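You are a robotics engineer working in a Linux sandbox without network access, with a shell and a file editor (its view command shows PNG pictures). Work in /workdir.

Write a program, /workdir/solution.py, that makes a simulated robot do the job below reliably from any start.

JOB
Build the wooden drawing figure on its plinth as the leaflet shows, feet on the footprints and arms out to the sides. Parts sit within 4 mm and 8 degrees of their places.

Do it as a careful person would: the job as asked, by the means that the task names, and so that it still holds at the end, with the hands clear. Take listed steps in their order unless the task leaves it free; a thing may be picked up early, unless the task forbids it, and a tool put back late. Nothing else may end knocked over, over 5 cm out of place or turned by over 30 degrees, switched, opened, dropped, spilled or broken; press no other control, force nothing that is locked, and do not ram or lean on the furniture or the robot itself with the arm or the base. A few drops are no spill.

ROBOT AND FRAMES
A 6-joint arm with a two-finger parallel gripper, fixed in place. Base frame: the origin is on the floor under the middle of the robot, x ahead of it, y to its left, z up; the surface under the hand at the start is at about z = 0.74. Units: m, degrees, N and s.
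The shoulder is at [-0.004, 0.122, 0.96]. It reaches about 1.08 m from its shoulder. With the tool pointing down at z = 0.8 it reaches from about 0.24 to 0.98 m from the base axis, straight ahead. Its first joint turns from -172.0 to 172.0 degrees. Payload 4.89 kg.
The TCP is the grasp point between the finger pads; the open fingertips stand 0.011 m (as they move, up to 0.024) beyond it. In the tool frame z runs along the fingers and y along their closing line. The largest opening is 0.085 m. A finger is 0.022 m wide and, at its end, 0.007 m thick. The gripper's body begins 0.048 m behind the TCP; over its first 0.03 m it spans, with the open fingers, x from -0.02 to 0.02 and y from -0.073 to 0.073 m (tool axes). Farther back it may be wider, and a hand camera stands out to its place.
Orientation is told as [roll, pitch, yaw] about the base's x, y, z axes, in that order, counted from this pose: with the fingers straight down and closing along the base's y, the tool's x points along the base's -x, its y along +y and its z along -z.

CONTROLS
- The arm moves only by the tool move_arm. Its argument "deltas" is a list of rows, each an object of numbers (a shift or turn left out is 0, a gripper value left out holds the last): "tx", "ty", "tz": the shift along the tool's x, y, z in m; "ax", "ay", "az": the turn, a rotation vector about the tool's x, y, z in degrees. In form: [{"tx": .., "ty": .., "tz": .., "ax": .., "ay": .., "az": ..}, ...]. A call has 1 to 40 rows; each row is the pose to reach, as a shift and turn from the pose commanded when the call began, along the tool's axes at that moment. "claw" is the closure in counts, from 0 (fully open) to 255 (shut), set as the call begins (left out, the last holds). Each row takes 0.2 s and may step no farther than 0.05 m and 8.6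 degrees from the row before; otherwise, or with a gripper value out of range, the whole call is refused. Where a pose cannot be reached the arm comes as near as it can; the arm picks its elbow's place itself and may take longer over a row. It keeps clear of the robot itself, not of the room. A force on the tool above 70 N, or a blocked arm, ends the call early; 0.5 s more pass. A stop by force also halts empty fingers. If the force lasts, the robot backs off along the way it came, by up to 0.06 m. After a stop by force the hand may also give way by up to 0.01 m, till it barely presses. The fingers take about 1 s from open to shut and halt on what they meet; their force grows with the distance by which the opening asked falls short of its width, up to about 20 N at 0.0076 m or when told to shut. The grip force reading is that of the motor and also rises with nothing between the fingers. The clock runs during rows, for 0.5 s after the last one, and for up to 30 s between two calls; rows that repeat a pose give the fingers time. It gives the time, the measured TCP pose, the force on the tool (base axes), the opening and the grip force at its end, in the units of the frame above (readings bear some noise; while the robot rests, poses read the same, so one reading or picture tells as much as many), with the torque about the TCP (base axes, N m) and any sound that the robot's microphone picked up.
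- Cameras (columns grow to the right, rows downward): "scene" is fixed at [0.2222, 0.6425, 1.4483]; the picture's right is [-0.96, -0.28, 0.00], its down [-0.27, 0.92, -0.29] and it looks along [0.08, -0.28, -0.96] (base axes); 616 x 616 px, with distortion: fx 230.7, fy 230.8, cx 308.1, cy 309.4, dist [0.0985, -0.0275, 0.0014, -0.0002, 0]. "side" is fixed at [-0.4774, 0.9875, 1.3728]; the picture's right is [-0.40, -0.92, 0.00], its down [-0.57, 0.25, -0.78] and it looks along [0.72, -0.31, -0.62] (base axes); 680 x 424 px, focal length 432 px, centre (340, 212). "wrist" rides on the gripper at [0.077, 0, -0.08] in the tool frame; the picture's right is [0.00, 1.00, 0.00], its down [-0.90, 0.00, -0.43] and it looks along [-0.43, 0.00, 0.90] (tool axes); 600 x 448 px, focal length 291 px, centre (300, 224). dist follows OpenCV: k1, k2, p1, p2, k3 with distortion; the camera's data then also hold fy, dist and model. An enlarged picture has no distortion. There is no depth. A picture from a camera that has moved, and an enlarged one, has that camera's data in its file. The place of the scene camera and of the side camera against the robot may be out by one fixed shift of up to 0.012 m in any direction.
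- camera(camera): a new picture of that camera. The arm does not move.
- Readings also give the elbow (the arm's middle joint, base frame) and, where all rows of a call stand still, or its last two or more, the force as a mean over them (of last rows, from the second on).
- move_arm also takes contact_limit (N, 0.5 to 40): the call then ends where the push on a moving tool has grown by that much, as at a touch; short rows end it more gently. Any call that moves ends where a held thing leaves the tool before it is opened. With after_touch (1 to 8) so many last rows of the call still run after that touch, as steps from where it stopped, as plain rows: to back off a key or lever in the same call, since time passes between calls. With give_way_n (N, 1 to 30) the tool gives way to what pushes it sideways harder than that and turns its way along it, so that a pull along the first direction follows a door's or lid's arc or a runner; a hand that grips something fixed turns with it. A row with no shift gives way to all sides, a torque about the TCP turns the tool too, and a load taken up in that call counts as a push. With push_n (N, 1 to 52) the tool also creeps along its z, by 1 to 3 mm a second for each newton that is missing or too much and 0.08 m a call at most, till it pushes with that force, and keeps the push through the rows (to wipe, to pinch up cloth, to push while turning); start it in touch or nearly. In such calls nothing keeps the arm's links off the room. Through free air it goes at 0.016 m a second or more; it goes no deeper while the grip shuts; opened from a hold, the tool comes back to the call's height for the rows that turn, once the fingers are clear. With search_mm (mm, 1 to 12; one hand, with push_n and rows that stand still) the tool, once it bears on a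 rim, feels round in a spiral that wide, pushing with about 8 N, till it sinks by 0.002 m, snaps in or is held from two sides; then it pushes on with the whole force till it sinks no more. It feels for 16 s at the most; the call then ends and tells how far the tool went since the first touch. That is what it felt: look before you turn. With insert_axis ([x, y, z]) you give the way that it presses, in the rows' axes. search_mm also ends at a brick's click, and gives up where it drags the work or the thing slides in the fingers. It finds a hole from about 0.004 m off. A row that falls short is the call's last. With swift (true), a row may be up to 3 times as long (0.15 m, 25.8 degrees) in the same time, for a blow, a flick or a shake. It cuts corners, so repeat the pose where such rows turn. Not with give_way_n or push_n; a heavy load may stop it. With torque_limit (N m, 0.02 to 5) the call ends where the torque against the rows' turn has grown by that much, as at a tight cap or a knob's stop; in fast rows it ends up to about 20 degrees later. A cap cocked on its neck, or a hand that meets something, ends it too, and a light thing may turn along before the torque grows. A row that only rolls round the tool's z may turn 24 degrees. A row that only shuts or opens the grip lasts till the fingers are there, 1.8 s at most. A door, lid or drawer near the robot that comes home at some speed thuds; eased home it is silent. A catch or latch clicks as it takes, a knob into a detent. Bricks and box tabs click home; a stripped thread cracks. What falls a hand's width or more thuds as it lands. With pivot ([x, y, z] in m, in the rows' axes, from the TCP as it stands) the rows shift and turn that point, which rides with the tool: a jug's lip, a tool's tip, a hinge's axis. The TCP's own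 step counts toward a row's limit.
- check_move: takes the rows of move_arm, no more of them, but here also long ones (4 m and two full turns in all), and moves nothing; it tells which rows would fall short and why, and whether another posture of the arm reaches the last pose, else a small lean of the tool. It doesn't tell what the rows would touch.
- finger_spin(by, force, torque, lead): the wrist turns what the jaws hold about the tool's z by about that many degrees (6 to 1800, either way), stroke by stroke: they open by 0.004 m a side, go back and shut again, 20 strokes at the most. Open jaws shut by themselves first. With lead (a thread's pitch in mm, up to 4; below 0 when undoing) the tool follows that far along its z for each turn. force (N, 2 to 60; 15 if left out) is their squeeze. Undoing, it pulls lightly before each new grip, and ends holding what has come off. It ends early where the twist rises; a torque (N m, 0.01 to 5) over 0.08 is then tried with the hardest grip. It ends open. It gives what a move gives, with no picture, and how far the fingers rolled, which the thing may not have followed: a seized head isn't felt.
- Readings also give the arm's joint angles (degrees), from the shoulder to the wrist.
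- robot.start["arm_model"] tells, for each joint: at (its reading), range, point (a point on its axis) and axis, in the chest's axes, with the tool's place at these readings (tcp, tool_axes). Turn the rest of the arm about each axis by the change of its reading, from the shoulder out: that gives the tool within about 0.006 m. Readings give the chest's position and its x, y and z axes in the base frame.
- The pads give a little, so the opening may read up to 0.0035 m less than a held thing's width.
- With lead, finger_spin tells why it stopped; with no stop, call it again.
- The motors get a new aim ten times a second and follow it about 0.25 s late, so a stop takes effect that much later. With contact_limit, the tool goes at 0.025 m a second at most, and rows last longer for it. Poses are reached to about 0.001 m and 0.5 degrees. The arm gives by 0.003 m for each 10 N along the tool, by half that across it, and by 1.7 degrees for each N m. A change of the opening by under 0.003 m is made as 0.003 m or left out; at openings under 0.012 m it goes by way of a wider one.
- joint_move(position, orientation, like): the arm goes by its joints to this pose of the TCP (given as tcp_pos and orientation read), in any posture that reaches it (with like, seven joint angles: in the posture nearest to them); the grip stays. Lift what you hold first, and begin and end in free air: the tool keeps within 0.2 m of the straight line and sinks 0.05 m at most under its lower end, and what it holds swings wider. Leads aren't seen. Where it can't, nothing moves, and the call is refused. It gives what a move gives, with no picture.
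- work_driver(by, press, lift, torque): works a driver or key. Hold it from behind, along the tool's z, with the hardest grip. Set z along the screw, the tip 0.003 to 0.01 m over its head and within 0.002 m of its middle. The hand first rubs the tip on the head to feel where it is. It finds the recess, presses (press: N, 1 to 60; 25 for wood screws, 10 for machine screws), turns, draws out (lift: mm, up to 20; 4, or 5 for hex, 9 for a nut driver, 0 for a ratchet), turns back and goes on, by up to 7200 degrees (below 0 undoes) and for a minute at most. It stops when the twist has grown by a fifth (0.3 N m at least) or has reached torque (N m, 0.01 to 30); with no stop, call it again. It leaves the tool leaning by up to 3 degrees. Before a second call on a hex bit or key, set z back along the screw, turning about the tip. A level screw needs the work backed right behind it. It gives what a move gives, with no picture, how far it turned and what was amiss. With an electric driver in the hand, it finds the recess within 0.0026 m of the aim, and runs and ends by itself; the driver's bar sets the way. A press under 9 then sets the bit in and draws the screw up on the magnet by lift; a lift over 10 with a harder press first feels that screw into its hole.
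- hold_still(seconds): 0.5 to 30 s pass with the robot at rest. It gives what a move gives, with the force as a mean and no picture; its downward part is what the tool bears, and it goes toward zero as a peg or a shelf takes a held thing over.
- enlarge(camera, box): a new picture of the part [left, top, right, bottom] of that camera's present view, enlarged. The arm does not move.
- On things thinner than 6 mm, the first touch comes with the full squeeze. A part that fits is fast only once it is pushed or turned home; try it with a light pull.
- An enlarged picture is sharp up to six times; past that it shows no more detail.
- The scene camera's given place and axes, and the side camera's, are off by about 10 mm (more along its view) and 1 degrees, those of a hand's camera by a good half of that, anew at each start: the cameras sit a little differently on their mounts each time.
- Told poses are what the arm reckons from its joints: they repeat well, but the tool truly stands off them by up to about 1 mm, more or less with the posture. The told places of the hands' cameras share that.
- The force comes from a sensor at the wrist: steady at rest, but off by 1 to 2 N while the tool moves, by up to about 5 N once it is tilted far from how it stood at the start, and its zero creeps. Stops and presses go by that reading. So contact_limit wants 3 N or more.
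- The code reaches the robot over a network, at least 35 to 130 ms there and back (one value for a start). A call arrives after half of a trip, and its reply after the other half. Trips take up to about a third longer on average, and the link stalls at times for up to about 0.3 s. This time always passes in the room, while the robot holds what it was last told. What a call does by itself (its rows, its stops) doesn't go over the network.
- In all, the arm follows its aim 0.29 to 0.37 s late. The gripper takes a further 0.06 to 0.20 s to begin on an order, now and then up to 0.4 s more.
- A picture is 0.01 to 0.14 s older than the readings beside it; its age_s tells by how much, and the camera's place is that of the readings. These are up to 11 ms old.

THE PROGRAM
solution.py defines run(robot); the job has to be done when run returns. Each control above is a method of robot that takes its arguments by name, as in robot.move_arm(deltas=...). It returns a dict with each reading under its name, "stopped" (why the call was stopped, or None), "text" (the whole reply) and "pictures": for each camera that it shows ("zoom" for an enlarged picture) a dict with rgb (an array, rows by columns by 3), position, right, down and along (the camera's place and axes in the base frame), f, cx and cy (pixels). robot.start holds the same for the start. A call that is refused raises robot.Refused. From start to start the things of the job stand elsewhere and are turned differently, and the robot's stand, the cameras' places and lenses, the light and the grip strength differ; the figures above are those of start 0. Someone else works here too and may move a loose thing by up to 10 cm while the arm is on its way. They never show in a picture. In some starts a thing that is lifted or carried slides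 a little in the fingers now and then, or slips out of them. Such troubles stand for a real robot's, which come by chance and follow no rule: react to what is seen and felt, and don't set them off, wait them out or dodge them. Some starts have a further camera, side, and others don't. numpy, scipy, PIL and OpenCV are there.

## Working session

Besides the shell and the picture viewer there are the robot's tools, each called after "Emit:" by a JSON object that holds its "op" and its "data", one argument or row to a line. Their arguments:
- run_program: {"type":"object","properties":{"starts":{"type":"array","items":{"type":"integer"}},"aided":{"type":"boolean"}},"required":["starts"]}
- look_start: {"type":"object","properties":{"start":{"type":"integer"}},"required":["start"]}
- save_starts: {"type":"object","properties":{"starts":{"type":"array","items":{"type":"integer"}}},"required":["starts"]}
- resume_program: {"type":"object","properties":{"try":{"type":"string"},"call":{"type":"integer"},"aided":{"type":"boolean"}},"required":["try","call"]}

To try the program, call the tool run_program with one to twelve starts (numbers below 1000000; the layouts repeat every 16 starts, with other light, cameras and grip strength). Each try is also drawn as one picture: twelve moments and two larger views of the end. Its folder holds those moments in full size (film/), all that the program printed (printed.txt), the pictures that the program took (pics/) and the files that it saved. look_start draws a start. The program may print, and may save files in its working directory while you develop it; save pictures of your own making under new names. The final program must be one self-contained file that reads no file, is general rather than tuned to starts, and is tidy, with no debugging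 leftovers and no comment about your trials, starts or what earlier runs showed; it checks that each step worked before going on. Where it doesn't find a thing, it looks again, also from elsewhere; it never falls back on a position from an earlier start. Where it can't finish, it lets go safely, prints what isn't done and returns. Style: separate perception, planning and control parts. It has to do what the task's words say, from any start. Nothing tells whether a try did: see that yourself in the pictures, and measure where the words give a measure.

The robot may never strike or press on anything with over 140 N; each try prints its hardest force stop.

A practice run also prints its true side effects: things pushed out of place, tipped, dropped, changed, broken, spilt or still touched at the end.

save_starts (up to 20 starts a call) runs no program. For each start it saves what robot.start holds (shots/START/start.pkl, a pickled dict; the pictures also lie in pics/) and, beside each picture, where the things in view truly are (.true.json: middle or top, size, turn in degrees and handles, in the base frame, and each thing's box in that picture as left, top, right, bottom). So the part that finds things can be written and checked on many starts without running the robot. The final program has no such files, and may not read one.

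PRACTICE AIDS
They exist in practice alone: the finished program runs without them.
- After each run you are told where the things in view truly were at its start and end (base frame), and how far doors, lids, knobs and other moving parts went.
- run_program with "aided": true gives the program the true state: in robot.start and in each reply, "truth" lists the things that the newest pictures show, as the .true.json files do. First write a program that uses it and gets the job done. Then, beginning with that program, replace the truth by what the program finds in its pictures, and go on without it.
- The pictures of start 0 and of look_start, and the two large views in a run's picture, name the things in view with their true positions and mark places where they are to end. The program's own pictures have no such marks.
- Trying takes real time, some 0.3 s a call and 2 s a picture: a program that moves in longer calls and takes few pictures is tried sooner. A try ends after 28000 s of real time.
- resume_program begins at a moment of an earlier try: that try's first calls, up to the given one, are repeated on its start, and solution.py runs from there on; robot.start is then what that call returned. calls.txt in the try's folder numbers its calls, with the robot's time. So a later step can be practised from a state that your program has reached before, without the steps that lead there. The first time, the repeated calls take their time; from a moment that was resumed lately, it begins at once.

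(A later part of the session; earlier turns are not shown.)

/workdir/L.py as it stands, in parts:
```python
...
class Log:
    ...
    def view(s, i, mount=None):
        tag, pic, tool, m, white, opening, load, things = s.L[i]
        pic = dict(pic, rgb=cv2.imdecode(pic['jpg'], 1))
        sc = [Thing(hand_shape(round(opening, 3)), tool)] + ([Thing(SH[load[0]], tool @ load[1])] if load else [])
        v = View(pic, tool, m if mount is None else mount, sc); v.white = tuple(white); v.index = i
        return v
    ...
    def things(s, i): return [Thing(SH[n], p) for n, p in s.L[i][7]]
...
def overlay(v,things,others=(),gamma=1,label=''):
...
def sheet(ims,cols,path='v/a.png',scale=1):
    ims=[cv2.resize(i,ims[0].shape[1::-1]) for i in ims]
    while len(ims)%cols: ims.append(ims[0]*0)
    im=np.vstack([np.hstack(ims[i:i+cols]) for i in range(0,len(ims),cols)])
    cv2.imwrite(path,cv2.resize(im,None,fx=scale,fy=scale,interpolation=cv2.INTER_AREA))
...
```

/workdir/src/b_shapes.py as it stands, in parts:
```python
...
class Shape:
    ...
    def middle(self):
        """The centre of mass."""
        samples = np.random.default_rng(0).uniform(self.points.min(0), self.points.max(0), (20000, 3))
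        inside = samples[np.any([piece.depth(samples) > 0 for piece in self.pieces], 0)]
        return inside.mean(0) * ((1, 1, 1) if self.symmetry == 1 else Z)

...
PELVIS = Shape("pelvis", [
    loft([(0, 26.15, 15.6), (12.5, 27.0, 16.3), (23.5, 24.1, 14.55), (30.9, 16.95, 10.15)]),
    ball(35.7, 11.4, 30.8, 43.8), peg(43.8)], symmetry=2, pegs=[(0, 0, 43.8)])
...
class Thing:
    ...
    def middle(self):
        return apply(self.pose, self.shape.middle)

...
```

```bash
cd /workdir && grep -v 'calib\|release\|held.*loose\|ident' runs/019_start100/notes.txt | cut -c1-200 | awk -F'[][|]' '($2>=230 && $2<330) || ($2>575 && $2<800) || ($2>1030 && $2<1680)' | grep -v 'fig.*\(shin\|thigh\|foot\)'
```

```text
[231|87]   grip True 0.0422 0.0421 F [-0.15  0.15  0.16]
[236|87] DROP left foot from [ -93.33 -121.28   99.82]
[239|87] PRINT Trouble: the foot was dropped on purpose.
[239|87] REVIEW [0.14 0.62 0.86]
[254|91] search [0.27 0.64 0.74]
[295|101] found ['foot']
[295|101] found []
[295|101] AFTER [('foot', [-120.0, -114.0, 8.0], [-0.0, -0.0, -1.0])] missing [] next left foot
[295|101] ===== left foot [0.11 0.64 0.75] cost 0.44 lean 0 -> 0 w 0.042100000000000005 to [0.29 0.64 0.76]
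[302|103]   locate [101, 102] foot [-0.62 -0.42  1.56] [ 0.18  0.05 -0.76] 0.94 0.91
[304|104]   locate [101, 102, 103] foot [ 0.12 -0.01  0.03] [0.   0.   0.03] 0.93 0.97
[309|104]   grip True 0.0422 0.0421 F [-0.59  0.02  0.05]
[320|106]   fig [104, 105] plinth state [0.17 0.45 0.19] off [0. 0. 0.] rv [0. 0. 0.] 0.84 915
[322|107]   held 106 tight [ 0.23 -0.63  0.66] [ 0.31 -0.01  0.13] perp 0.55 ray 0.43 0.68 98
[322|107]   SLID [-0.61 -0.64  2.33] rv [ 0.37 -3.39  0.69] 0.89
[322|107] PRINT The left foot has slid in the fingers.
[327|108]   held 107 tight [ 0.09  0.1  -0.13] [-0.28 -0.01 -0.26] perp -0.01 ray -0.11 0.9 136
[576|157] DROP pelvis from [ -58.29 -169.36  221.61]
[579|157]   STOP None ['heard: thud'] 0.0452 [124.4 520.2 967.9] [-0.28  0.59 -0.19]
[579|157] PRINT Trouble: the pelvis was dropped on purpose.
[579|157] REVIEW [0.12 0.52 0.97]
[594|161] search [0.27 0.64 0.74]
[619|168] gone upper arm [0.1  0.74 0.75]
[629|171] found ['pelvis~']
[639|174] found ['upper arm']
[639|174] found []
[639|174] AFTER [('pelvis', [-194.0, 6.0, 17.0], [-0.08, 0.99, 0.13])] missing [] next pelvis
[639|174] ===== stage pelvis [0.14 0.78 0.76] cost 7.53 lean 10 -> 67 w 0.054 to [0.11 0.57 0.74]
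[656|176]   locate [174, 175] pelvis [ 0.34  0.29 -0.21] [ 2.24 -2.14  0.3 ] 0.72 0.87
[671|177]   locate [174, 175, 176] pelvis [0.07 0.17 0.1 ] [-0.33  1.04 -0.13] 0.7 0.89
[676|177]   grip True 0.0543 0.0539 F [-0.55 -0.04  0.33]
[685|177]   STOP stopped in row 23: the held thing left the tool; the command ['heard: thud'] 0.0156 [ 85.4 674.1 870. ] [ 0.1  1.1 -0.1]
[685|177] PRINT Trouble: the pelvis slipped out of the fingers.
[685|177] REVIEW [0.09 0.67 0.87]
[701|181] search [0.27 0.64 0.74]
[736|191] found ['pelvis~']
[736|191] found []
[736|191] AFTER [('pelvis', [-148.0, 8.0, 17.0], [0.1, 0.99, 0.13])] missing [] next pelvis
[736|191] ===== stage pelvis [0.17 0.75 0.76] cost 4.37 lean 11 -> 67 w 0.054 to [0.09 0.67 0.75]
[743|193]   locate [191, 192] pelvis [ 0.77 -0.18 -0.74] [ 0.45  1.75 -0.2 ] 0.79 0.82
[747|194]   locate [191, 192, 193] pelvis [-0.07 -0.11  0.21] [0.35 0.55 0.01] 0.72 0.85
[752|194]   grip True 0.054 0.054 F [-0.09  0.05  0.22]
[759|195]   held 194 tight [0.02 0.25 0.47] [0.42 0.35 0.19] perp 0.36 ray 0.39 0.87 188
[766|195]   STOP stopped in row 14: the force on the tool changed by as much  [] 0.054 [109.  572.3 760. ] [0.42 3.88 3.06]
[770|195] ===== pelvis [0.12 0.56 0.76] cost 0.16 lean 0 -> 0 w 0.032600000000000004 to [0.28 0.65 0.91]
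[778|197]   locate [195, 196] pelvis [1.25 6.97 1.86] [ 0.04  0.05 -0.92] 0.78 0.83
[781|199]   locate [195, 196, 198] pelvis [-0.03  0.02  0.07] [ 0.   -0.   -0.11] 0.78 0.76
[786|199]   grip True 0.0319 0.0326 F [-0.55  0.47  0.21]
[1032|248]   grip True 0.016 0.0161 F [-0.35  0.08  0.  ]
[1039|248] DROP right upper arm from [176.88 -69.59 299.51]
[1042|248]   STOP None ['heard: thud'] 0.0293 [ 333.3  460.9 1117.3] [-0.03  0.11 -0.69]
[1042|248] PRINT Trouble: the upper arm was dropped on purpose.
[1042|248] REVIEW [0.33 0.46 1.12]
[1056|252]   fig [249, 250, 251] chest state [-0.05  0.72 -0.61] off [ 0.08  2.18 -0.01] rv [0.06 0.04 0.09] 0.58 551
[1056|252]   fig [249, 250, 251] head state [ 0.25 -0.08 -0.99] off [ 0.35  2.23 -1.  ] rv [0.32 0.12 0.07] 0.83 275
[1056|252] search [0.27 0.64 0.74]
[1096|262] found ['upper arm']
[1096|262] found []
[1096|262] AFTER [('upper arm', [-233.0, -29.0, 9.0], [0.0, -0.0, -1.0]), ('upper arm', [150.0, 63.0, 20.0], [0.0, 0.0, -1.0])] missing [] next right upper arm
[1096|262] ===== right upper arm [0.42 0.58 0.76] cost 1.72 lean 0 -> 0 w 0.016100000000000003 to [0.25 0.67 0.99]
[1106|264]   locate [262, 263] upper arm [-1.19 -1.13  1.4 ] [-0.01 -0.15 -0.21] 0.9 0.94
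[1108|265]   locate [262, 263, 264] upper arm [0.01 0.05 0.08] [ 0.   -0.01  0.  ] 0.9 0.97
[1114|265]   grip True 0.016 0.0161 F [-0.39  0.66  0.  ]
[1127|267]   fig [265, 266] chest state [ 0.14 -0.07 -0.74] off [ 0.22  2.23 -0.14] rv [0.19 0.19 0.19] 0.86 337
[1127|267]   fig [265, 266] head state [-0.16  0.24 -0.42] off [ 0.16  2.07 -0.56] rv [0.21 0.99 0.16] 0.97 88
[1129|268]   held 267 tight [-0.04 -0.19  0.2 ] [-0.32 -0.11  0.24] perp 0.05 ray 0.24 0.85 116
[1133|268]   INSERT err [ 0.14 -0.47  0.34] dF tool [ 0.35  0.32 -0.42]
[1141|270]   fig [268, 269] chest state [ 0.24 -0.28 -1.28] off [ 0.59  2.2  -0.68] rv [ 0.91 -4.53  0.22] 0.77 183
[1141|270]   fig [268, 269] head state [-0.13 -0.01 -0.14] off [-4.83  1.02 -1.05] rv [ 0.08 -3.41  0.16] 0.82 120
[1141|270]   fig [268, 269] right upper arm state [ 0.06 -0.23 -0.06] off [ 2.02 -1.37 -3.69] rv [-0.13  8.87  0.45] 0.55 213
[1141|270] PRINT Trouble: the right upper arm may not sit on its peg.
[1141|270] REVIEW [0.23 0.75 1.07]
[1158|274]   fig [271, 272, 273] chest state [-0.13  0.24 -0.25] off [0.33 2.27 0.35] rv [ 0.36 -4.55 -0.28] 0.57 448
[1158|274]   fig [271, 272, 273] head state [-0.08 -0.27 -0.79] off [-4.89  1.6  -0.65] rv [ 0.4  -3.88 -0.37] 0.81 268
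[1158|274]   fig [271, 272, 273] right upper arm state [ 0.28  0.07 -0.02] off [ 2.36 -2.47 -2.64] rv [-1.76  9.42  0.92] 0.56 327
[1158|274] search [0.27 0.64 0.74]
[1184|281] found []
[1184|281] AFTER [('upper arm', [-233.0, -29.0, 9.0], [0.0, -0.0, -1.0])] missing [] next left upper arm
[1184|281] ===== left upper arm [0.09 0.78 0.75] cost 2.96 lean 10 -> 14 w 0.016100000000000003 to [0.3  0.62 0.99]
[1192|283]   locate [281, 282] upper arm [-0.43 -0.72  0.35] [-0.02 -0.05 -0.33] 0.9 0.93
[1194|284]   locate [281, 282, 283] upper arm [ 0.04 -0.01 -0.09] [ 0.   -0.    0.08] 0.89 0.88
[1199|284]   grip True 0.016 0.0161 F [-0.44  0.58 -0.24]
[1209|284] DROP left upper arm from [ 14.33 -25.21 359.43]
[1212|284]   STOP None ['heard: thud'] 0.0293 [ 277.   583.9 1117.4] [-0.14  1.8  -0.66]
[1212|284] PRINT Trouble: the upper arm was dropped on purpose.
[1212|284] REVIEW [0.28 0.58 1.12]
[1229|288]   fig [285, 286, 287] chest state [-0.18 -0.42  0.13] off [0.5  1.84 0.73] rv [ 0.32 -4.49 -0.27] 0.61 470
[1229|288]   fig [285, 286, 287] head state [-0.05 -0.22 -0.92] off [-4.67  1.29 -0.4 ] rv [ 0.75 -4.28 -0.37] 0.86 285
[1229|288]   fig [285, 286, 287] right upper arm state [ 0.05 -0.15 -0.06] off [ 2.16 -1.74 -2.26] rv [-1.83  9.94  0.35] 0.56 331
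[1229|288] search [0.27 0.64 0.74]
[1267|298] found ['upper arm~']
[1267|298] found []
[1267|298] AFTER [('upper arm', [-36.0, -77.0, 8.0], [0.03, 0.94, 0.33])] missing [] next left upper arm
[1267|298] ===== stage upper arm [0.19 0.61 0.75] cost 2.97 lean 1 -> 1 w 0.0692 to [0.12 0.73 0.75]
[1281|300]   locate [298, 299] upper arm [-1.28  0.92  1.38] [ 0.51 -0.1   0.23] 0.94 0.93
[1287|301]   locate [298, 299, 300] upper arm [0.02 0.02 0.03] [-0.06 -0.01  0.  ] 0.93 0.93
[1293|301]   grip True 0.0692 0.0692 F [-0.75  0.32  1.37]
[1302|302]   held 301 tight [ 0.05 -0.29  0.46] [0.46 0.07 0.24] perp 0.33 ray 0.52 0.85 134
[1307|302]   STOP stopped in row 12: the force on the tool changed by as much  [] 0.0692 [ 94.4 723.  760.8] [-0.2  0.4  0.1]
[1312|302] ===== stage upper arm [0.1  0.72 0.75] cost 10.14 lean 38 -> 51 w 0.0692 to [0.09 0.75 0.75]
[1324|304]   locate [302, 303] upper arm [0.06 0.03 0.69] [2.38 0.45 0.35] 0.78 0.93
[1327|306]   locate [302, 303, 305] upper arm [ 0.04 -0.11  0.24] [-1.13  0.05 -0.11] 0.74 0.91
[1333|306]   grip True 0.0695 0.0692 F [-0.31 -0.72  1.06]
[1343|307]   held 306 tight [-0.06  0.07  0.07] [ 0.32 -0.03  0.27] perp 0.00 ray -0.10 0.91 185
[1353|307] ===== left upper arm [0.12 0.76 0.75] cost 3.46 lean 20 -> 24 w 0.016100000000000003 to [0.3  0.62 1.  ]
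[1368|309]   locate [307, 308] upper arm [-1.28 -4.18  0.13] [ 0.05 -0.01 -3.95] 0.8 0.93
[1370|311]   locate [307, 308, 310] upper arm [-0.06 -0.05 -0.04] [0.   0.   0.06] 0.85 0.94
[1376|311]   grip True 0.0156 0.0161 F [0.41 1.1  0.  ]
[1390|313]   fig [311, 312] chest state [0. 0. 0.] off [0.5  1.84 0.6 ] rv [ 0.32 -4.49 -0.27] 0.0 0
[1390|313]   fig [311, 312] head state [0. 0. 0.] off [-4.79  1.47  0.39] rv [ 0.75 -4.28 -0.37] 0.0 0
[1390|313]   fig [311, 312] right upper arm state [0. 0. 0.] off [ 2.31 -1.82 -2.34] rv [-1.83  9.94  0.35] 0.0 0
[1390|313] PRINT Trouble: the peg for the left upper arm is not where it was.
[1406|314]   held 313 tight [-0.68 -0.27 -1.31] [-0.04 -0.58 -0.56] perp -1.67 ray -0.63 0.4 41
[1406|314]   SLID [-2.67 -0.83 -0.38] rv [-3.86 -0.13 -2.03] 0.94
[1412|314]   STOP stopped in row 13: the force on the tool changed by as much  [] 0.0152 [ 97.1 725.8 769.1] [-0.4  0.1  0.5]
[1416|314] REVIEW [0.35 0.64 1.06]
[1434|318]   fig [315, 316, 317] chest state [-0.02  0.1   0.45] off [0.42 1.9  1.05] rv [ 0.52 -4.66 -0.55] 0.5 384
[1434|318]   fig [315, 316, 317] head state [ 0.08 -0.08 -0.9 ] off [-4.95  1.32 -0.07] rv [ 0.99 -3.59 -0.66] 0.71 236
[1434|318]   fig [315, 316, 317] right upper arm state [ 0.42 -0.16  0.  ] off [ 2.07 -2.12 -1.99] rv [-2.03  9.68  0.84] 0.52 302
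[1448|321]   fig [318, 319, 320] pelvis state [-0.3  -0.11 -0.12] off [0.  1.3 1. ] rv [-0.06 -0.4   0.55] 0.6 401
[1448|321] search [0.27 0.64 0.74]
[1484|331] found []
[1484|331] search [0.35 0.64 1.06]
[1517|341] found []
[1517|341] search [0.63 0.47 0.74]
[1543|348] found []
[1543|348] search [0.38 0.25 0.74]
[1583|356] found []
[1583|356] search [0.1  1.   0.74]
[1610|368] found []
[1610|368] search [-0.01  0.36  0.74]
[1621|370]   SHORT [-258.08  361.51 1149.63] rv [-59.42 166.91   1.56] [-270.8  380.1 1152.3] rv [-32.81 171.12  -1.25] time: 1621.0
joint angles: [118.2, 1.4, 0.0, 86.7, 85.6, 95.2, 96.6]
[1635|374] found []
[1635|374] search [-0.12  0.74  0.74]
[1676|390] found []
[1676|390] AFTER [('upper arm', [-182.0, -65.0, 9.0], [0.0, 0.0, -1.0])] missing ['chest', 'head', 'upper arm'] next chest
[1676|390] PRINT Trouble: the chest is missing or can't be taken.
[1676|390] REVIEW [-0.32  0.65  1.15]
joint angles: [124.1, 45.8, 0.0, 23.1, 63.6, 96.8, 137.0]
joint angles: [115.4, 0.3, 0.0, 91.6, 103.4, 91.4, 13.9]
joint angles: [118.3, 1.5, 0.0, 86.6, 85.6, 95.3, 96.8]
joint angles: [118.4, 1.6, 0.0, 86.5, 85.4, 95.5, 97.2]
```

```bash
cd /workdir && cat > q.py <<'EOF'
from L import *
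g=Log('019_start100'); ims=[]
for i,j in ((268,270),(269,270),(271,274),(272,274),(273,274),(311,313),(312,313),(315,318),(316,318)):
    v=g.view(i); T=g.things(j); ims.append(overlay(v,[t for t in T if t.middle[2]>.9],label=i))
sheet(ims,3)
EOF
python3 q.py
```

```text
(no output)
```

View /workdir/v/a.png

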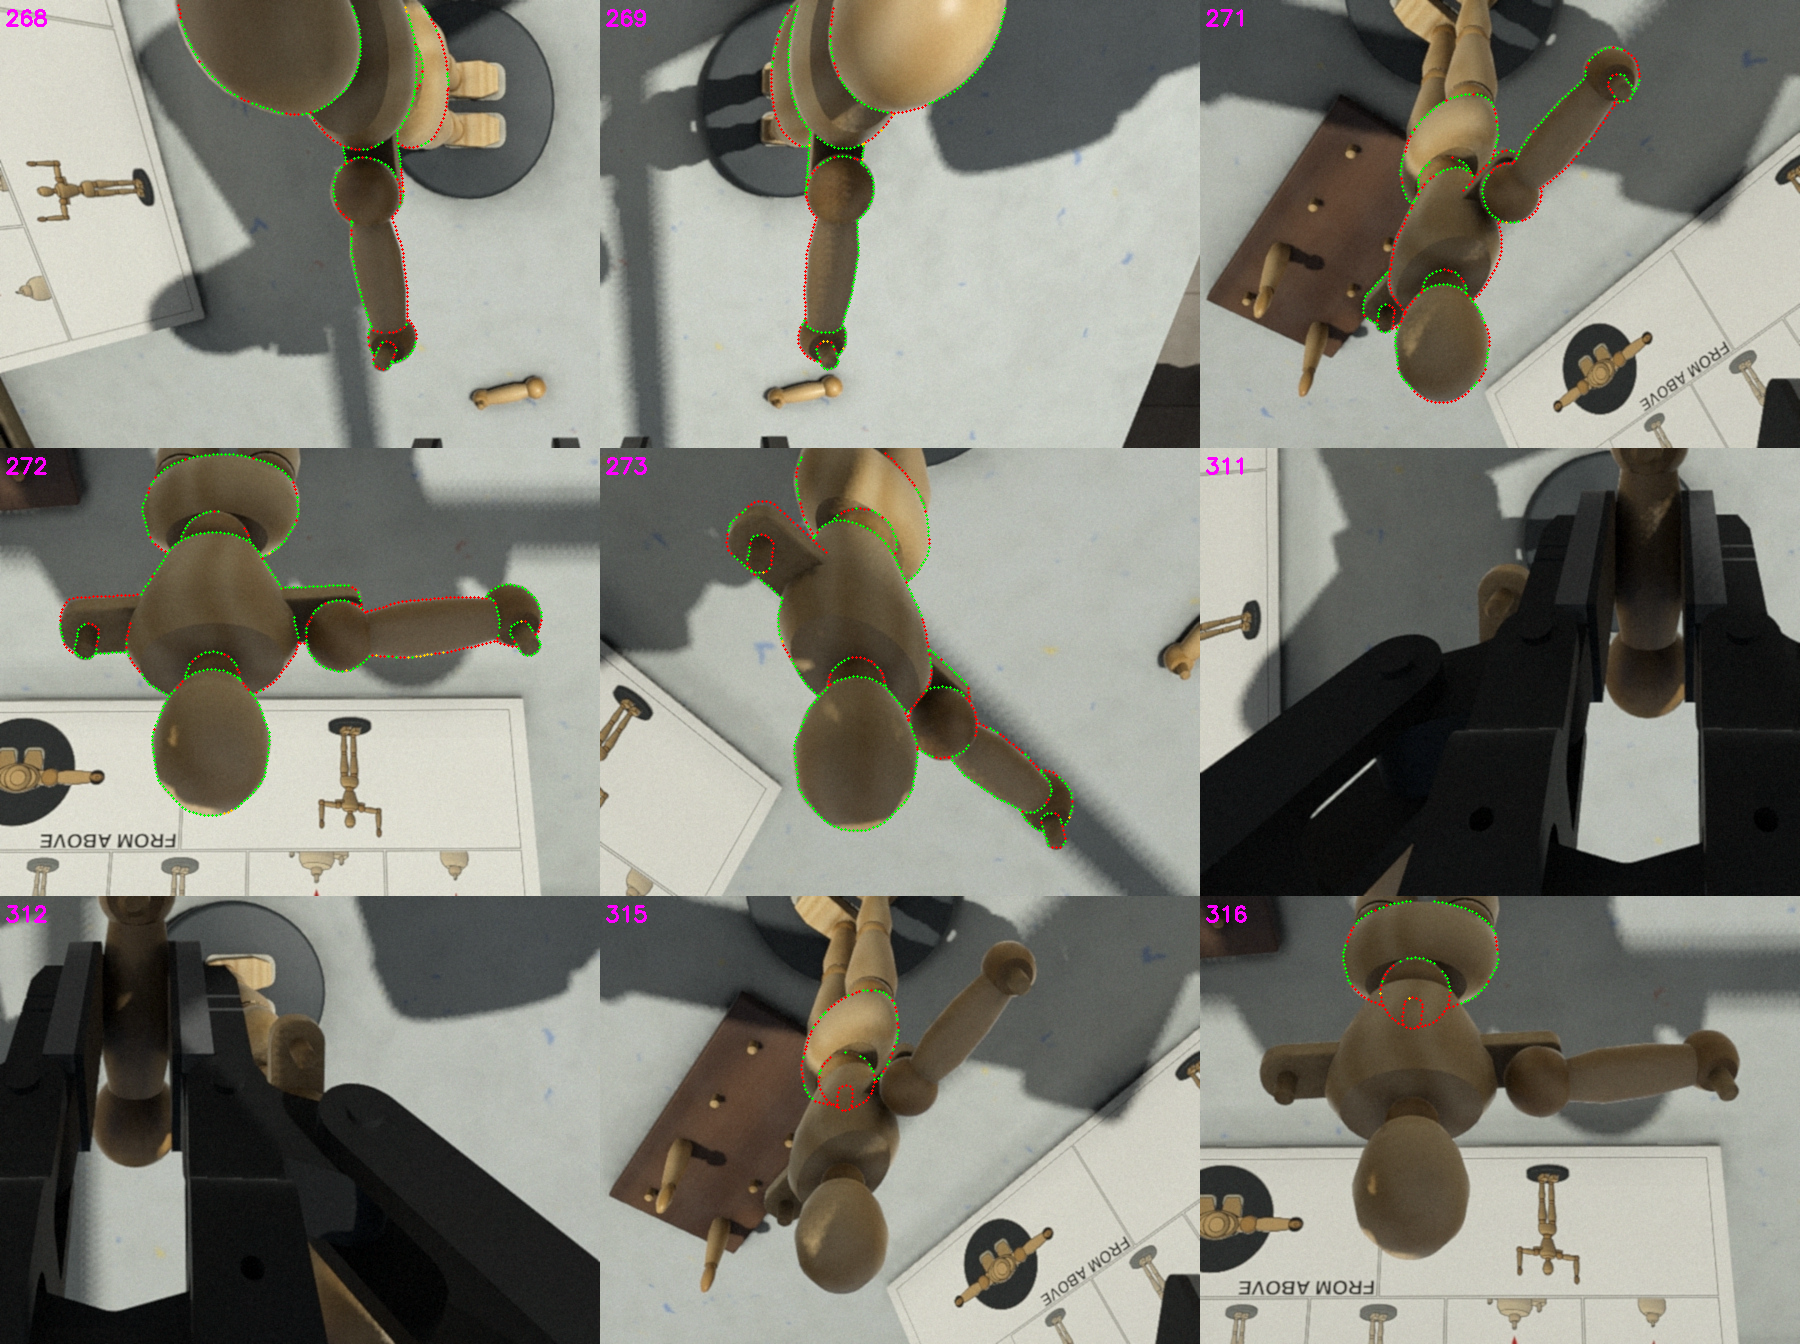

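```bash
cd /workdir && sed -n 1,224p src/d_survey.py; sed -n 244,300p src/d_survey.py; sed -n 329,350p src/d_survey.py; grep calib runs/019*/notes.txt runs/017*/notes.txt runs/016*/notes.txt | cut -c1-170
```

```text
# ======================================================================================
# Perception, part 2: what is on the table
# ======================================================================================

BOARD_HEIGHT = 0.012
LEAFLET_SIZE = (0.43, 0.34)


def level_grid(centre, half, cell, height):
    """Points of a level square: rows run along y, columns along x."""
    steps = np.arange(-round(half / cell), round(half / cell) + 1) * cell
    x, y = np.meshgrid(centre[0] + steps, centre[1] + steps)
    return np.dstack([x, y, np.full_like(x, height)])


def in_sight(view, points, behind=()):
    """Which points of a grid the picture shows, past the hand and the given things."""
    hidden = cv2.dilate(view.silhouette(view.screens), np.ones((15, 15), np.uint8))
    hidden |= cv2.dilate(view.silhouette(behind), np.ones((7, 7), np.uint8))
    pixels = view.project(points)
    return view.contains(pixels, 2) & (view.local(points)[..., 2] > 0.03) & (view.sample(hidden, pixels) == 0)


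def plinth_places(view, table):
    """Where the picture shows a dark disc with a light middle, the likeliest first."""
    cell = 4 * MM
    grid = level_grid(view.pose[:3, 3], 0.9, cell, table + 0.015)
    light, seen = view.sample(view.tones(1)[..., 0], view.project(grid)), in_sight(view, grid)
    middle, score = cv2.GaussianBlur(light, (0, 0), 0.012 / cell), 0.0
    for angle in np.arange(0, 360, 15) * DEG:
        top, beside = (tuple(np.round(heading(angle)[:2] * radius / cell).astype(int)) for radius in (0.047, 0.076))
        on_top, both_seen = np.roll(light, top, (0, 1)), np.roll(seen, top, (0, 1)) & np.roll(seen, beside, (0, 1))
        score += both_seen * np.clip(np.minimum(np.roll(light, beside, (0, 1)), middle) - on_top, -0.3, 0.3) / 7.2
    score = cv2.GaussianBlur(score, (0, 0), 1.5)
    peaks = (score == ndimage.maximum_filter(score, 15)) & (score > 0.5)
    return [(*grid[peaks][k][:2], table) for k in np.argsort(-score[peaks])[:3]]


def fit_plinth(views, place, count=8):
    """The plinth near a place, whichever way it is turned."""
    bodies = [fit(views, Thing(PLINTH, pose_of(place, turn(Z * yaw))), [0.005, 0.005, 0.008, 0, 0, 0.15])
              for yaw in np.arange(2 * count) * np.pi / count]
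    return max(bodies, key=lambda body: body.support)


def table_white(views, plinth):
    """The logarithm of the table's colour where it is lit, from the ground round the plinth."""
    grid = level_grid(plinth[:3, 3], 0.16, 8 * MM, plinth[2, 3])
    colours = np.concatenate([view.sample(view.rgb, view.project(grid))[in_sight(view, grid)] for view in views])
    tones = np.log(colours + 8.0)
    return tuple(np.median(tones[tones[:, 2] > np.median(tones[:, 2])], 0))


def wood_map(view, known):
    """How wooden each pixel is and whether it counts; wide wooden areas are furniture, and known things are left out."""
    wood = woodness(view.tones(0.7)).astype(np.float32)
    wide = cv2.morphologyEx((wood > 0.4).astype(np.uint8), cv2.MORPH_OPEN, np.ones((45, 45), np.uint8))
    wood[cv2.dilate(wide, np.ones((25, 25), np.uint8)) > 0] = 0
    hidden = cv2.dilate(view.silhouette(view.screens), np.ones((15, 15), np.uint8))
    hidden |= cv2.dilate(view.silhouette(known), np.ones((5, 5), np.uint8))
    return np.dstack([wood, np.ones_like(wood)]) * (1 - hidden[..., None].astype(np.float32))


def look_up(view, image, points):
    """The image's values where the points show, and zeros where they don't."""
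    pixels = np.where(view.local(points)[..., 2:] > 0.03, view.project(points), -9.0)
    return cv2.remap(image, pixels.astype(np.float32), None, cv2.INTER_LINEAR, borderMode=cv2.BORDER_CONSTANT)


class Finder:
    """Finds loose parts in pictures taken from several sides, as rough guesses for each."""
    CELL = 2 * MM
    FLOORS = (0, BOARD_HEIGHT, PLINTH.pegs[0, 2])
    LEVELS = (0.007, 0.014, 0.021, 0.028)

    def __init__(self, views, table, known, shapes):
        self.views, self.table, self.shapes = views, table, shapes
        self.maps = [wood_map(view, known) for view in views]

    def bulk(self, centre, half):
        """A level grid, and for each of its points how well the pictures agree that wood stands there."""
        grid, bulk = level_grid(centre, half, 4 * MM, self.table), 0.0
        for level in self.LEVELS:
            seen = sum(look_up(view, image, grid + Z * level) for view, image in zip(self.views, self.maps))
            wood, count = np.moveaxis(seen, -1, 0)
            bulk += np.clip((wood - 1.1) / np.maximum(count - 0.9, 0.5) * 2 - 1, 0, 1) * (count > 1.5)
        return grid, bulk

    def guesses(self):
        for shape in self.shapes:
            for index, rest in enumerate(shape.rests):
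                turns = 18 if index else 18 // shape.symmetry if shape.symmetry else 1
                for k in range(turns):
                    yield shape, pose_of(rotation=turn(Z * k * 20 * DEG)) @ rest

    def matches(self, seed):
        """For each way that a part may stand near the seed, the wooden area that it explains, the largest first."""
        level, size, play, shift = 0.015, 61, 18, 10
        grid = level_grid(seed, (size + play) * self.CELL, self.CELL, self.table + level)
        shifts = level_grid((0, 0), shift * self.CELL, self.CELL, 0)
        sights, found = [], []
        for view, image in zip(self.views, self.maps):
            wood, count = np.moveaxis(look_up(view, image, grid), -1, 0)
            eye = view.pose[:3, 3] - grid[size + play, size + play]
            if count[size:-size, size:-size].mean() > 0.3 and np.hypot(*eye[:2]) < 1.5 * eye[2]:
                sights.append((eye, wood - 0.45 * count))
        for shape, pose in self.guesses() if len(sights) > 1 else ():
            scores = np.zeros((len(self.FLOORS), *shifts.shape[:2]))
            pieces = [apply(pose, piece.points) - Z * level for piece in shape.pieces]
            for eye, evidence in sights:
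                flat = [(eye + (points - eye) * eye[2] / (eye[2] - points[:, 2:]))[:, :2] for points in pieces]
                area = covered(evidence, [points / self.CELL for points in flat], play)
                for floor, score in zip(self.FLOORS, scores):
                    parallax = np.clip(eye[:2] / eye[2] * floor / self.CELL, shift - play, play - shift)
                    x, y = np.round(play - shift - parallax).astype(int)
                    score += area[y:y + len(score), x:x + len(score)]
            floor, y, x = np.unravel_index(scores.argmax(), scores.shape)
            found.append((scores.max() / len(sights) * self.CELL ** 2,
                          Thing(shape, shifted(pose, seed + shifts[y, x] + Z * self.FLOORS[floor]))))
        return sorted(found, key=lambda match: -match[0])

    def run(self, centre, half):
        """For each wooden thing in the square, a short list of what it may be."""
        grid, bulk = self.bulk(centre, half)
        bulk = cv2.GaussianBlur(bulk, (0, 0), 2.5)
        peaks = (bulk == ndimage.maximum_filter(bulk, 7)) & (bulk > 0.15)
        for seed in grid[peaks][np.argsort(-bulk[peaks])][:40]:
            matches = self.matches(seed) if self.bulk(seed, 0.016)[1].sum() > 5 else []
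            if matches and matches[0][0] > 90 * MM ** 2:
                yield distinct([thing for area, thing in matches if area > 0.6 * matches[0][0]])
                for view, image in zip(self.views, self.maps):
                    image[cv2.dilate(view.silhouette([matches[0][1]]), np.ones((5, 5), np.uint8)) > 0] = 0


def distinct(things):
    """The first few of each shape that differ in pose, upright ones always among them."""
    kept = []
    for thing in things:
        rivals = [other for other in kept if other.shape is thing.shape and other.upright == thing.upright]
        if len(rivals) < (2 if thing.upright else 4) and all(thing.turn_from(other.pose) > 35 * DEG for other in rivals):
            kept.append(thing)
    return kept


def covered(evidence, outlines, play):
    """The sum of the evidence under convex outlines, drawn round its middle, for each shift up to the play."""
    middle = len(evidence) // 2
    corners = np.clip(np.concatenate(outlines), play - middle + 1, middle - play - 1)
    low, high = np.floor(corners.min(0)).astype(int), np.ceil(corners.max(0)).astype(int) + 1
    mask = np.zeros((high - low)[::-1] * 3, np.uint8)
    for points in outlines:
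        cv2.fillConvexPoly(mask, cv2.convexHull(np.round(((points - low) * 3 + 1) * 8).astype(np.int32)), 255, shift=3)
    mask = cv2.resize(mask, None, fx=1 / 3, fy=1 / 3, interpolation=cv2.INTER_AREA).astype(np.float32) / 255
    (left, top), (right, bottom) = middle + low - play, middle + high + play
    return cv2.matchTemplate(np.ascontiguousarray(evidence[top:bottom, left:right]), mask, cv2.TM_CCORR)


def stereo_points(views):
    """Points in the room at which features of two pictures meet."""
    sift, features, points = cv2.SIFT_create(contrastThreshold=0.02), [], [np.zeros((0, 3))]
    for view in views:
        free = 1 - cv2.dilate(view.silhouette(view.screens), np.ones((15, 15), np.uint8))
        keys, looks = sift.detectAndCompute(cv2.cvtColor(view.rgb, cv2.COLOR_RGB2GRAY), free)
        if len(keys) > 1:
            rays = view.rays([key.pt for key in keys])
            features.append((view.pose[:3, 3], rays / np.linalg.norm(rays, axis=1)[:, None], looks))
    for (eye, rays, looks), (other_eye, other_rays, other_looks) in itertools.combinations(features, 2):
        pairs = [(best.queryIdx, best.trainIdx) for best, second in cv2.BFMatcher().knnMatch(looks, other_looks, 2)
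                 if best.distance < 0.8 * second.distance]
        a, b = (some[np.array(pairs, int).reshape(-1, 2)[:, k]] for k, some in enumerate((rays, other_rays)))
        normals, base = np.cross(a, b), other_eye - eye
        sines = np.linalg.norm(normals, axis=1) + 1e-9
        reach = np.sum(np.cross(base, b) * normals, 1) / sines ** 2
        good = (sines > 0.12) & (np.abs(normals @ base) / sines < 3 * MM) & (reach > 0.1) & (reach < 1.0)
        points.append((eye + a * reach[:, None])[good])
    return np.concatenate(points)


def find_leaflet(points, table):
    """The standing leaflet, from the steep plane that most raised points lie on, or None."""
    points, random, best = points[points[:, 2] > table + 0.025], np.random.default_rng(0), []
    for corners in random.choice(points, (400, 3)) if len(points) > 30 else ():
        normal = unit(np.cross(corners[1] - corners[0], corners[2] - corners[0]))
        on_it = points[np.abs((points - corners[0]) @ normal) < 5 * MM]
        if len(on_it) > len(best) and 0.05 < abs(normal[2]) < 0.85:
            best = on_it
    if len(best) < 30:
        return None
    best = best[cKDTree(best).query(best, 4)[0][:, -1] < 0.04]
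    middle = best.mean(0)
    normal = np.linalg.svd(best - middle, full_matrices=False)[2][2]
    normal *= np.sign(normal[2])
    across = unit(np.cross(Z, normal))
    up = np.cross(normal, across)
    left, right = np.percentile((best - middle) @ across, (0.5, 99.5))
    width, height = LEAFLET_SIZE
    sheet = [(x, y, z) for x in (min(right - width, left - 0.02), max(left + width, right + 0.02))
             for y in (0, height) for z in (0, 3 * MM)]
    return Thing(Shape("leaflet", [np.array(sheet) / MM]),
                 pose_of(middle - up * (middle[2] - table) / up[2], np.c_[across, up, normal]))


def survey_ground(views, table, parts, things):
    """Points on the low things among the parts, such as the peg board; bare places; and points all over the table."""
    cell, places = 5 * MM, np.array([part.middle[:2] for part in parts])
    grid = level_grid(places.mean(0), 0.6, cell, table + 0.6 * BOARD_HEIGHT)
    coloured, lit, count = np.zeros((3, *grid.shape[:2]), np.float32)
    for view in views:
        light, yellow, red = np.moveaxis(view.sample(view.tones(0.7), view.project(grid)), -1, 0)
        seen = in_sight(view, grid, things)
        coloured += seen & ((red > 0.09) | (yellow > 0.2))
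        lit += seen & (np.abs(red) < 0.06) & (np.abs(yellow) < 0.1) & (light > -0.3)
        count += seen
    raised = ndimage.binary_opening(ndimage.gaussian_filter(coloured - 0.45 * count, 0.8) > 0.01, iterations=2)
    outside = -inset(grid[..., :2], np.r_[places, places + 0.01, places - (0.01, 0)])
    clean = ndimage.binary_closing((lit > np.maximum(0.4 * count, 1)) | (outside < 0), iterations=3) & ~raised
    room = ndimage.distance_transform_edt(clean) * cell
    bare = ((room > 0.05) & (outside < 0.16))[::4, ::4]
    patches = ndimage.label(room > 0.02)[0]
    top = grid[np.isin(patches, patches[(outside < 0) & (patches > 0)])]
    return (grid[raised & (outside < 0.1)] * (1, 1, 0) + Z * (table + BOARD_HEIGHT),
            grid[::4, ::4][bare] * (1, 1, 0) + Z * table, np.r_[top[:, :2], places])




def showing(view, thing, others):
    """The share of the thing's surface that lies in the picture and that nothing else covers."""
    points = apply(thing.pose, thing.shape.skin(8 * MM))
    front = [other for other in others if other is not thing and (
        other.shape.name == "leaflet" or view.local(other.middle)[2] < view.local(thing.middle)[2])]
    return in_sight(view, points[None], front).mean()


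def telling_views(views, thing, others):
    """Three views that show a thing well, from sides as different as may be."""
    sights = [(showing(view, thing, others), unit(thing.middle - view.pose[:3, 3]), view) for view in views]
    sights, chosen, ways = [sight for sight in sights if sight[0] > 0.4], [], [-Z]
    while sights and len(chosen) < 3:
        best = max(sights, key=lambda sight: sight[0] ** 2 * min(0.7, *(angle_between(sight[1], way) for way in ways)))
        sights = [sight for sight in sights if sight is not best]
        chosen.append(best[2])
        ways.append(best[1])
    return chosen


def still_there(views, thing, others):
    """Whether wide views agree with a loose part's pose, or don't show its place."""
    views = [view for view in views if showing(view, thing, others) > 0.7]
    return len(views) < 2 or overlap(views, thing, others) > 0.5


def identify(views, guesses, others):
    """For each shape among the guesses, its merit from 0 to 1 and the thing that fits the pictures best."""
    best = {}
    for guess in guesses:
        body = fit_loose(views, guess, others)
        thing = Thing(guess.shape, body.pose)
        merit = body.support * overlap(views, thing, others)
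        best[guess.shape] = max(best.get(guess.shape, (-1, None)), (merit, thing), key=lambda pair: pair[0])
    return best


def share_out(sightings, shapes):
    """Gives each of the shapes to at most one of the things sighted, so that they fit best as a whole."""
    merits = np.array([[sighting.get(shape, (0,))[0] for shape in shapes] for sighting in sightings])
    pairs = zip(*linear_sum_assignment(-merits)) if sightings else ()
    return [sightings[row][shapes[column]][1] for row, column in pairs
            if merits[row, column] > max(0.3, 0.8 * max(merit for merit, _ in sightings[row].values()))]


def stray_wood(view, things, point):
    """Whether the picture shows wood near a point of the table that none of the things accounts for."""
    size = view.pixel_size(point)
    known = cv2.distanceTransform(1 - view.silhouette([*things, *view.screens]), cv2.DIST_L2, 3) * size < 6 * MM
    stray = ndimage.binary_opening((woodness(view.tones(1)) > 0.7) & ~known, iterations=int(4.5 * MM / size) + 1)
    rays = view.rays(np.argwhere(stray)[:, ::-1])
    hits = view.pose[:3, 3] + rays * ((point[2] - view.pose[2, 3]) / np.minimum(rays[:, 2:], -0.01))
    return np.sum(np.linalg.norm(hits - point, axis=1) < 0.09) * size ** 2 > 200 * MM ** 2


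def fit_figure(views, steps, others):
    """Fits parts of the figure, each riding on the one that bears it, and moves their things to the poses found."""
    bodies = {}
    for step in steps:
        parent, spin = bodies.get(step.parents[0]) if step.pegs else None, 0.05 * (step.shape.symmetry > 0)
        if step.pegs:
            error = step.socket - step.thing.pose[:3, 3]
            step.thing.pose = shifted(step.thing.pose, error if parent else error * Z)
        shift = (0.5, 0.5, 0.4) if parent else (1.5, 1.5, 0.8)
        bodies[step] = Body(step.thing, np.r_[np.array(shift) * MM, step.play, step.play, spin], parent=parent)
    Fitter(views, list(bodies.values()), [thing for thing in others if all(thing is not s.thing for s in steps)]).run()
    for step, body in bodies.items():
        if body.length < 0.015 or body.support < 0.45:
            body.state = np.zeros(6)
        step.thing.pose = body.pose
    return bodies


runs/019_start100/notes.txt:[54|22] calib [ 3.94  3.63 -9.59] rv [ 0.43 -0.55  0.31] plinth [271.66 641.32 738.  ] rv [  0.     0.   -44.73] 0.68
runs/019_start100/notes.txt:[72|27] calib [ 5.04  2.84 -9.43] rv [ 0.25 -0.67  0.29] plinth [271.72 640.93 739.63] rv [ -0.    -0.   -44.94] 0.57
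runs/019_start96/notes.txt:[34|18] calib [ 0.48 -6.91  2.74] rv [-0.45  0.17 -0.31] plinth [131.56 710.03 738.76] rv [ -0.    -0.   -45.31] 0.81
runs/019_start96/notes.txt:[52|23] calib [-0.39 -6.53  2.84] rv [-0.42  0.27 -0.43] plinth [131.29 709.93 738.89] rv [ -0.    -0.   -45.13] 0.78
runs/019_start97/notes.txt:[30|18] calib [-5.84 -7.5  -8.06] rv [-0.12 -0.25  0.12] plinth [594.44 459.38 741.13] rv [ -0.    -0.   -90.07] 0.65
runs/019_start97/notes.txt:[48|23] calib [-5.36 -7.23 -7.33] rv [-0.   -0.3   0.11] plinth [594.39 459.47 739.65] rv [ -0.    -0.   -90.05] 0.68
runs/019_start99/notes.txt:[30|18] calib [ 0.56 -1.96  2.09] rv [ 0.3  -0.23 -0.06] plinth [130.97 710.79 737.49] rv [  0.    -0.   -45.08] 0.77
runs/019_start99/notes.txt:[47|23] calib [ 2.33 -3.19  0.92] rv [ 0.01 -0.43 -0.29] plinth [130.89 710.73 739.86] rv [  0.    -0.   -44.93] 0.79
runs/017_start102/notes.txt:[31|18] calib [ 2.3  -2.97  0.52] rv [-0.67  0.09  0.18] plinth [236.25 745.5  738.6 ] rv [ -0.    -0.   -44.99] 0.85
runs/017_start102/notes.txt:[48|23] calib [ 0.62 -2.78  0.15] rv [-0.67  0.28  0.21] plinth [236.15 745.52 738.83] rv [ -0.    -0.   -44.95] 0.85
runs/017_start103/notes.txt:[34|18] calib [ 0.24 -1.24  3.14] rv [-0.27 -0.12 -0.32] plinth [200.67 639.07 741.48] rv [ -0.     0.   -44.54] 0.84
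runs/017_start103/notes.txt:[51|23] calib [0.79 0.76 4.37] rv [ 0.12 -0.18 -0.13] plinth [200.77 639.06 738.91] rv [ -0.     0.   -44.76] 0.83
runs/017_start97/notes.txt:[30|18] calib [-5.4  -7.67 -6.  ] rv [ 0.08 -0.3   0.07] plinth [594.57 459.24 737.53] rv [ -0.    -0.   -89.98] 0.67
runs/017_start97/notes.txt:[48|23] calib [-5.37 -7.2  -7.63] rv [-0.02 -0.3  -0.11] plinth [594.42 459.47 739.93] rv [ -0.    -0.   -89.81] 0.71
runs/016_start33/notes.txt:[28|18] calib [-5.08  5.63 -2.55] rv [ 0.08  1.41 -1.08] plinth [592.04 461.04 741.2 ] rv [ -0.     0.   -89.47] 0.71
runs/016_start33/notes.txt:[45|23] calib [-1.78  6.46  0.38] rv [ 0.44  1.04 -0.52] plinth [592.82 460.56 737.21] rv [ -0.    0.  -90.1] 0.64
runs/016_start34/notes.txt:[35|18] calib [ 2.38 -3.6  -1.36] rv [-0.15 -0.17  0.23] plinth [272.37 709.69 739.18] rv [ -0.    -0.   -45.22] 0.71
runs/016_start34/notes.txt:[53|23] calib [-1.65 -2.06 -2.15] rv [0.02 0.33 0.19] plinth [272.11 709.78 739.3 ] rv [ -0.     0.   -45.04] 0.72
runs/016_start44/notes.txt:[34|18] calib [ 4.4  -5.51 10.73] rv [ 0.32 -0.18  0.01] plinth [236.28 815.67 737.89] rv [ -0.    -0.   -45.15] 0.84
runs/016_start44/notes.txt:[51|23] calib [ 3.03 -5.41  9.74] rv [ 0.28 -0.01  0.02] plinth [236.2  815.82 738.69] rv [ -0.    -0.   -45.09] 0.82
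runs/016_start47/notes.txt:[34|18] calib [-3.11  2.42  1.39] rv [-0.71 -0.23 -0.43] plinth [594.91 360.16 740.88] rv [ -0.    -0.   -89.86] 0.93
runs/016_start47/notes.txt:[51|23] calib [-5.01  2.45  2.12] rv [-0.67 -0.02 -0.35] plinth [594.76 360.07 740.43] rv [ -0.    -0.   -89.85] 0.9
```

```bash
cd /workdir && grep -h ident runs/019_start*/notes.txt runs/017_start{97,102,103}/notes.txt | awk -F'[][|]' '$2>150' | grep -v ':0.[01][0-9]$' | cut -c1-150; cat > q.py <<'EOF'
from L import *
ims=[]
g=Log('019_start96')
for i in (200,201,202):
    v=g.view(i); T=g.things(204); ims.append(overlay(v,[t for t in T if t.shape is PELVIS],label=i))
g=Log('019_start99')
for i in (104,105,106,109,111,113):
    v=g.view(i); T=g.things(i); ims.append(overlay(v,[],label=i))
sheet(ims,3)
EOF
python3 q.py
```

```text
[295|101] ident [98, 99, 100] [0.11 0.64] foot:0.71
[639|174] ident [171, 172, 173] [0.09 0.78] upper arm:0.67
[736|191] ident [188, 189, 190] [0.17 0.75] pelvis~:0.75
[940|231] ident [228, 229, 230] [0.39 0.39] head~:0.43
[1096|262] ident [259, 260, 261] [0.42 0.58] upper arm:0.53
[1267|298] ident [295, 296, 297] [0.19 0.61] upper arm~:0.52
[244|89] ident [86, 87, 88] [0.14 0.81] foot:0.65
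[528|152] ident [149, 150, 151] [0.26 0.79] pelvis~:0.72
[653|175] ident [172, 173, 174] [-0.04  0.77] pelvis~:0.67
[818|203] ident [200, 201, 202] [0.11 0.54] pelvis~:0.65
[251|89] ident [86, 87, 88] [0.58 0.55] foot~:0.58
[611|161] ident [158, 159, 160] [0.59 0.74] pelvis:0.57
[691|179] ident [176, 177, 178] [0.53 0.53] pelvis:0.56
[190|80] ident [74, 76, 78] [-0.06  0.76] foot:0.57
[587|143] ident [140, 141, 142] [0.41 0.54] chest~:0.41
[764|175] ident [172, 173, 174] [0.61 0.53] head~:0.60
[151|62] ident [29, 43, 57] [0.29 0.5 ] head:0.79 foot~:0.22
[151|62] ident [35, 45, 54] [0.26 0.63] shin~:0.83 forearm~:0.26 upper arm~:0.22
[151|62] ident [36, 46, 55] [0.22 0.91] upper arm:0.63 shin~:0.28 forearm~:0.25
[151|62] ident [27, 37, 47] [0.11 0.75] thigh:0.82 shin:0.20 foot~:0.20
[151|62] ident [30, 48, 59] [0.37 0.44] upper arm:0.58 forearm~:0.23 shin~:0.23
[398|99] ident [96, 97, 98] [0.18 0.86] foot:0.62
[736|166] ident [163, 164, 165] [0.43 0.74] thigh~:0.66
[1040|221] ident [218, 219, 220] [0.34 0.47] head~:0.63
[1289|262] ident [259, 260, 261] [0.51 0.54] upper arm:0.57
[162|66] ident [35, 48, 56] [0.25 0.76] pelvis:0.70 head~:0.23 foot:0.20
[162|66] ident [31, 43, 62] [-0.02  0.59] chest:0.64 pelvis:0.21
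[162|66] ident [23, 36, 49] [0.2  0.82] head:0.60 foot~:0.22
[162|66] ident [26, 44, 58] [0.51 0.46] thigh:0.74 shin:0.26 foot~:0.26
[162|66] ident [32, 51, 63] [0.43 0.32] upper arm:0.48 shin~:0.26 forearm~:0.25
[162|66] ident [40, 52, 60] [0.33 0.68] upper arm:0.69 shin~:0.32 forearm~:0.26
[162|66] ident [30, 47, 61] [0.42 0.48] forearm:0.80 shin:0.21
[409|110] ident [107, 108, 109] [0.25 0.54] shin:0.68
[587|145] ident [142, 143, 144] [0.35 0.63] thigh~:0.81
[842|190] ident [187, 188, 189] [-0.    0.61] chest~:0.65
[1240|257] ident [254, 255, 256] [0.17 0.52] forearm~:0.81
```

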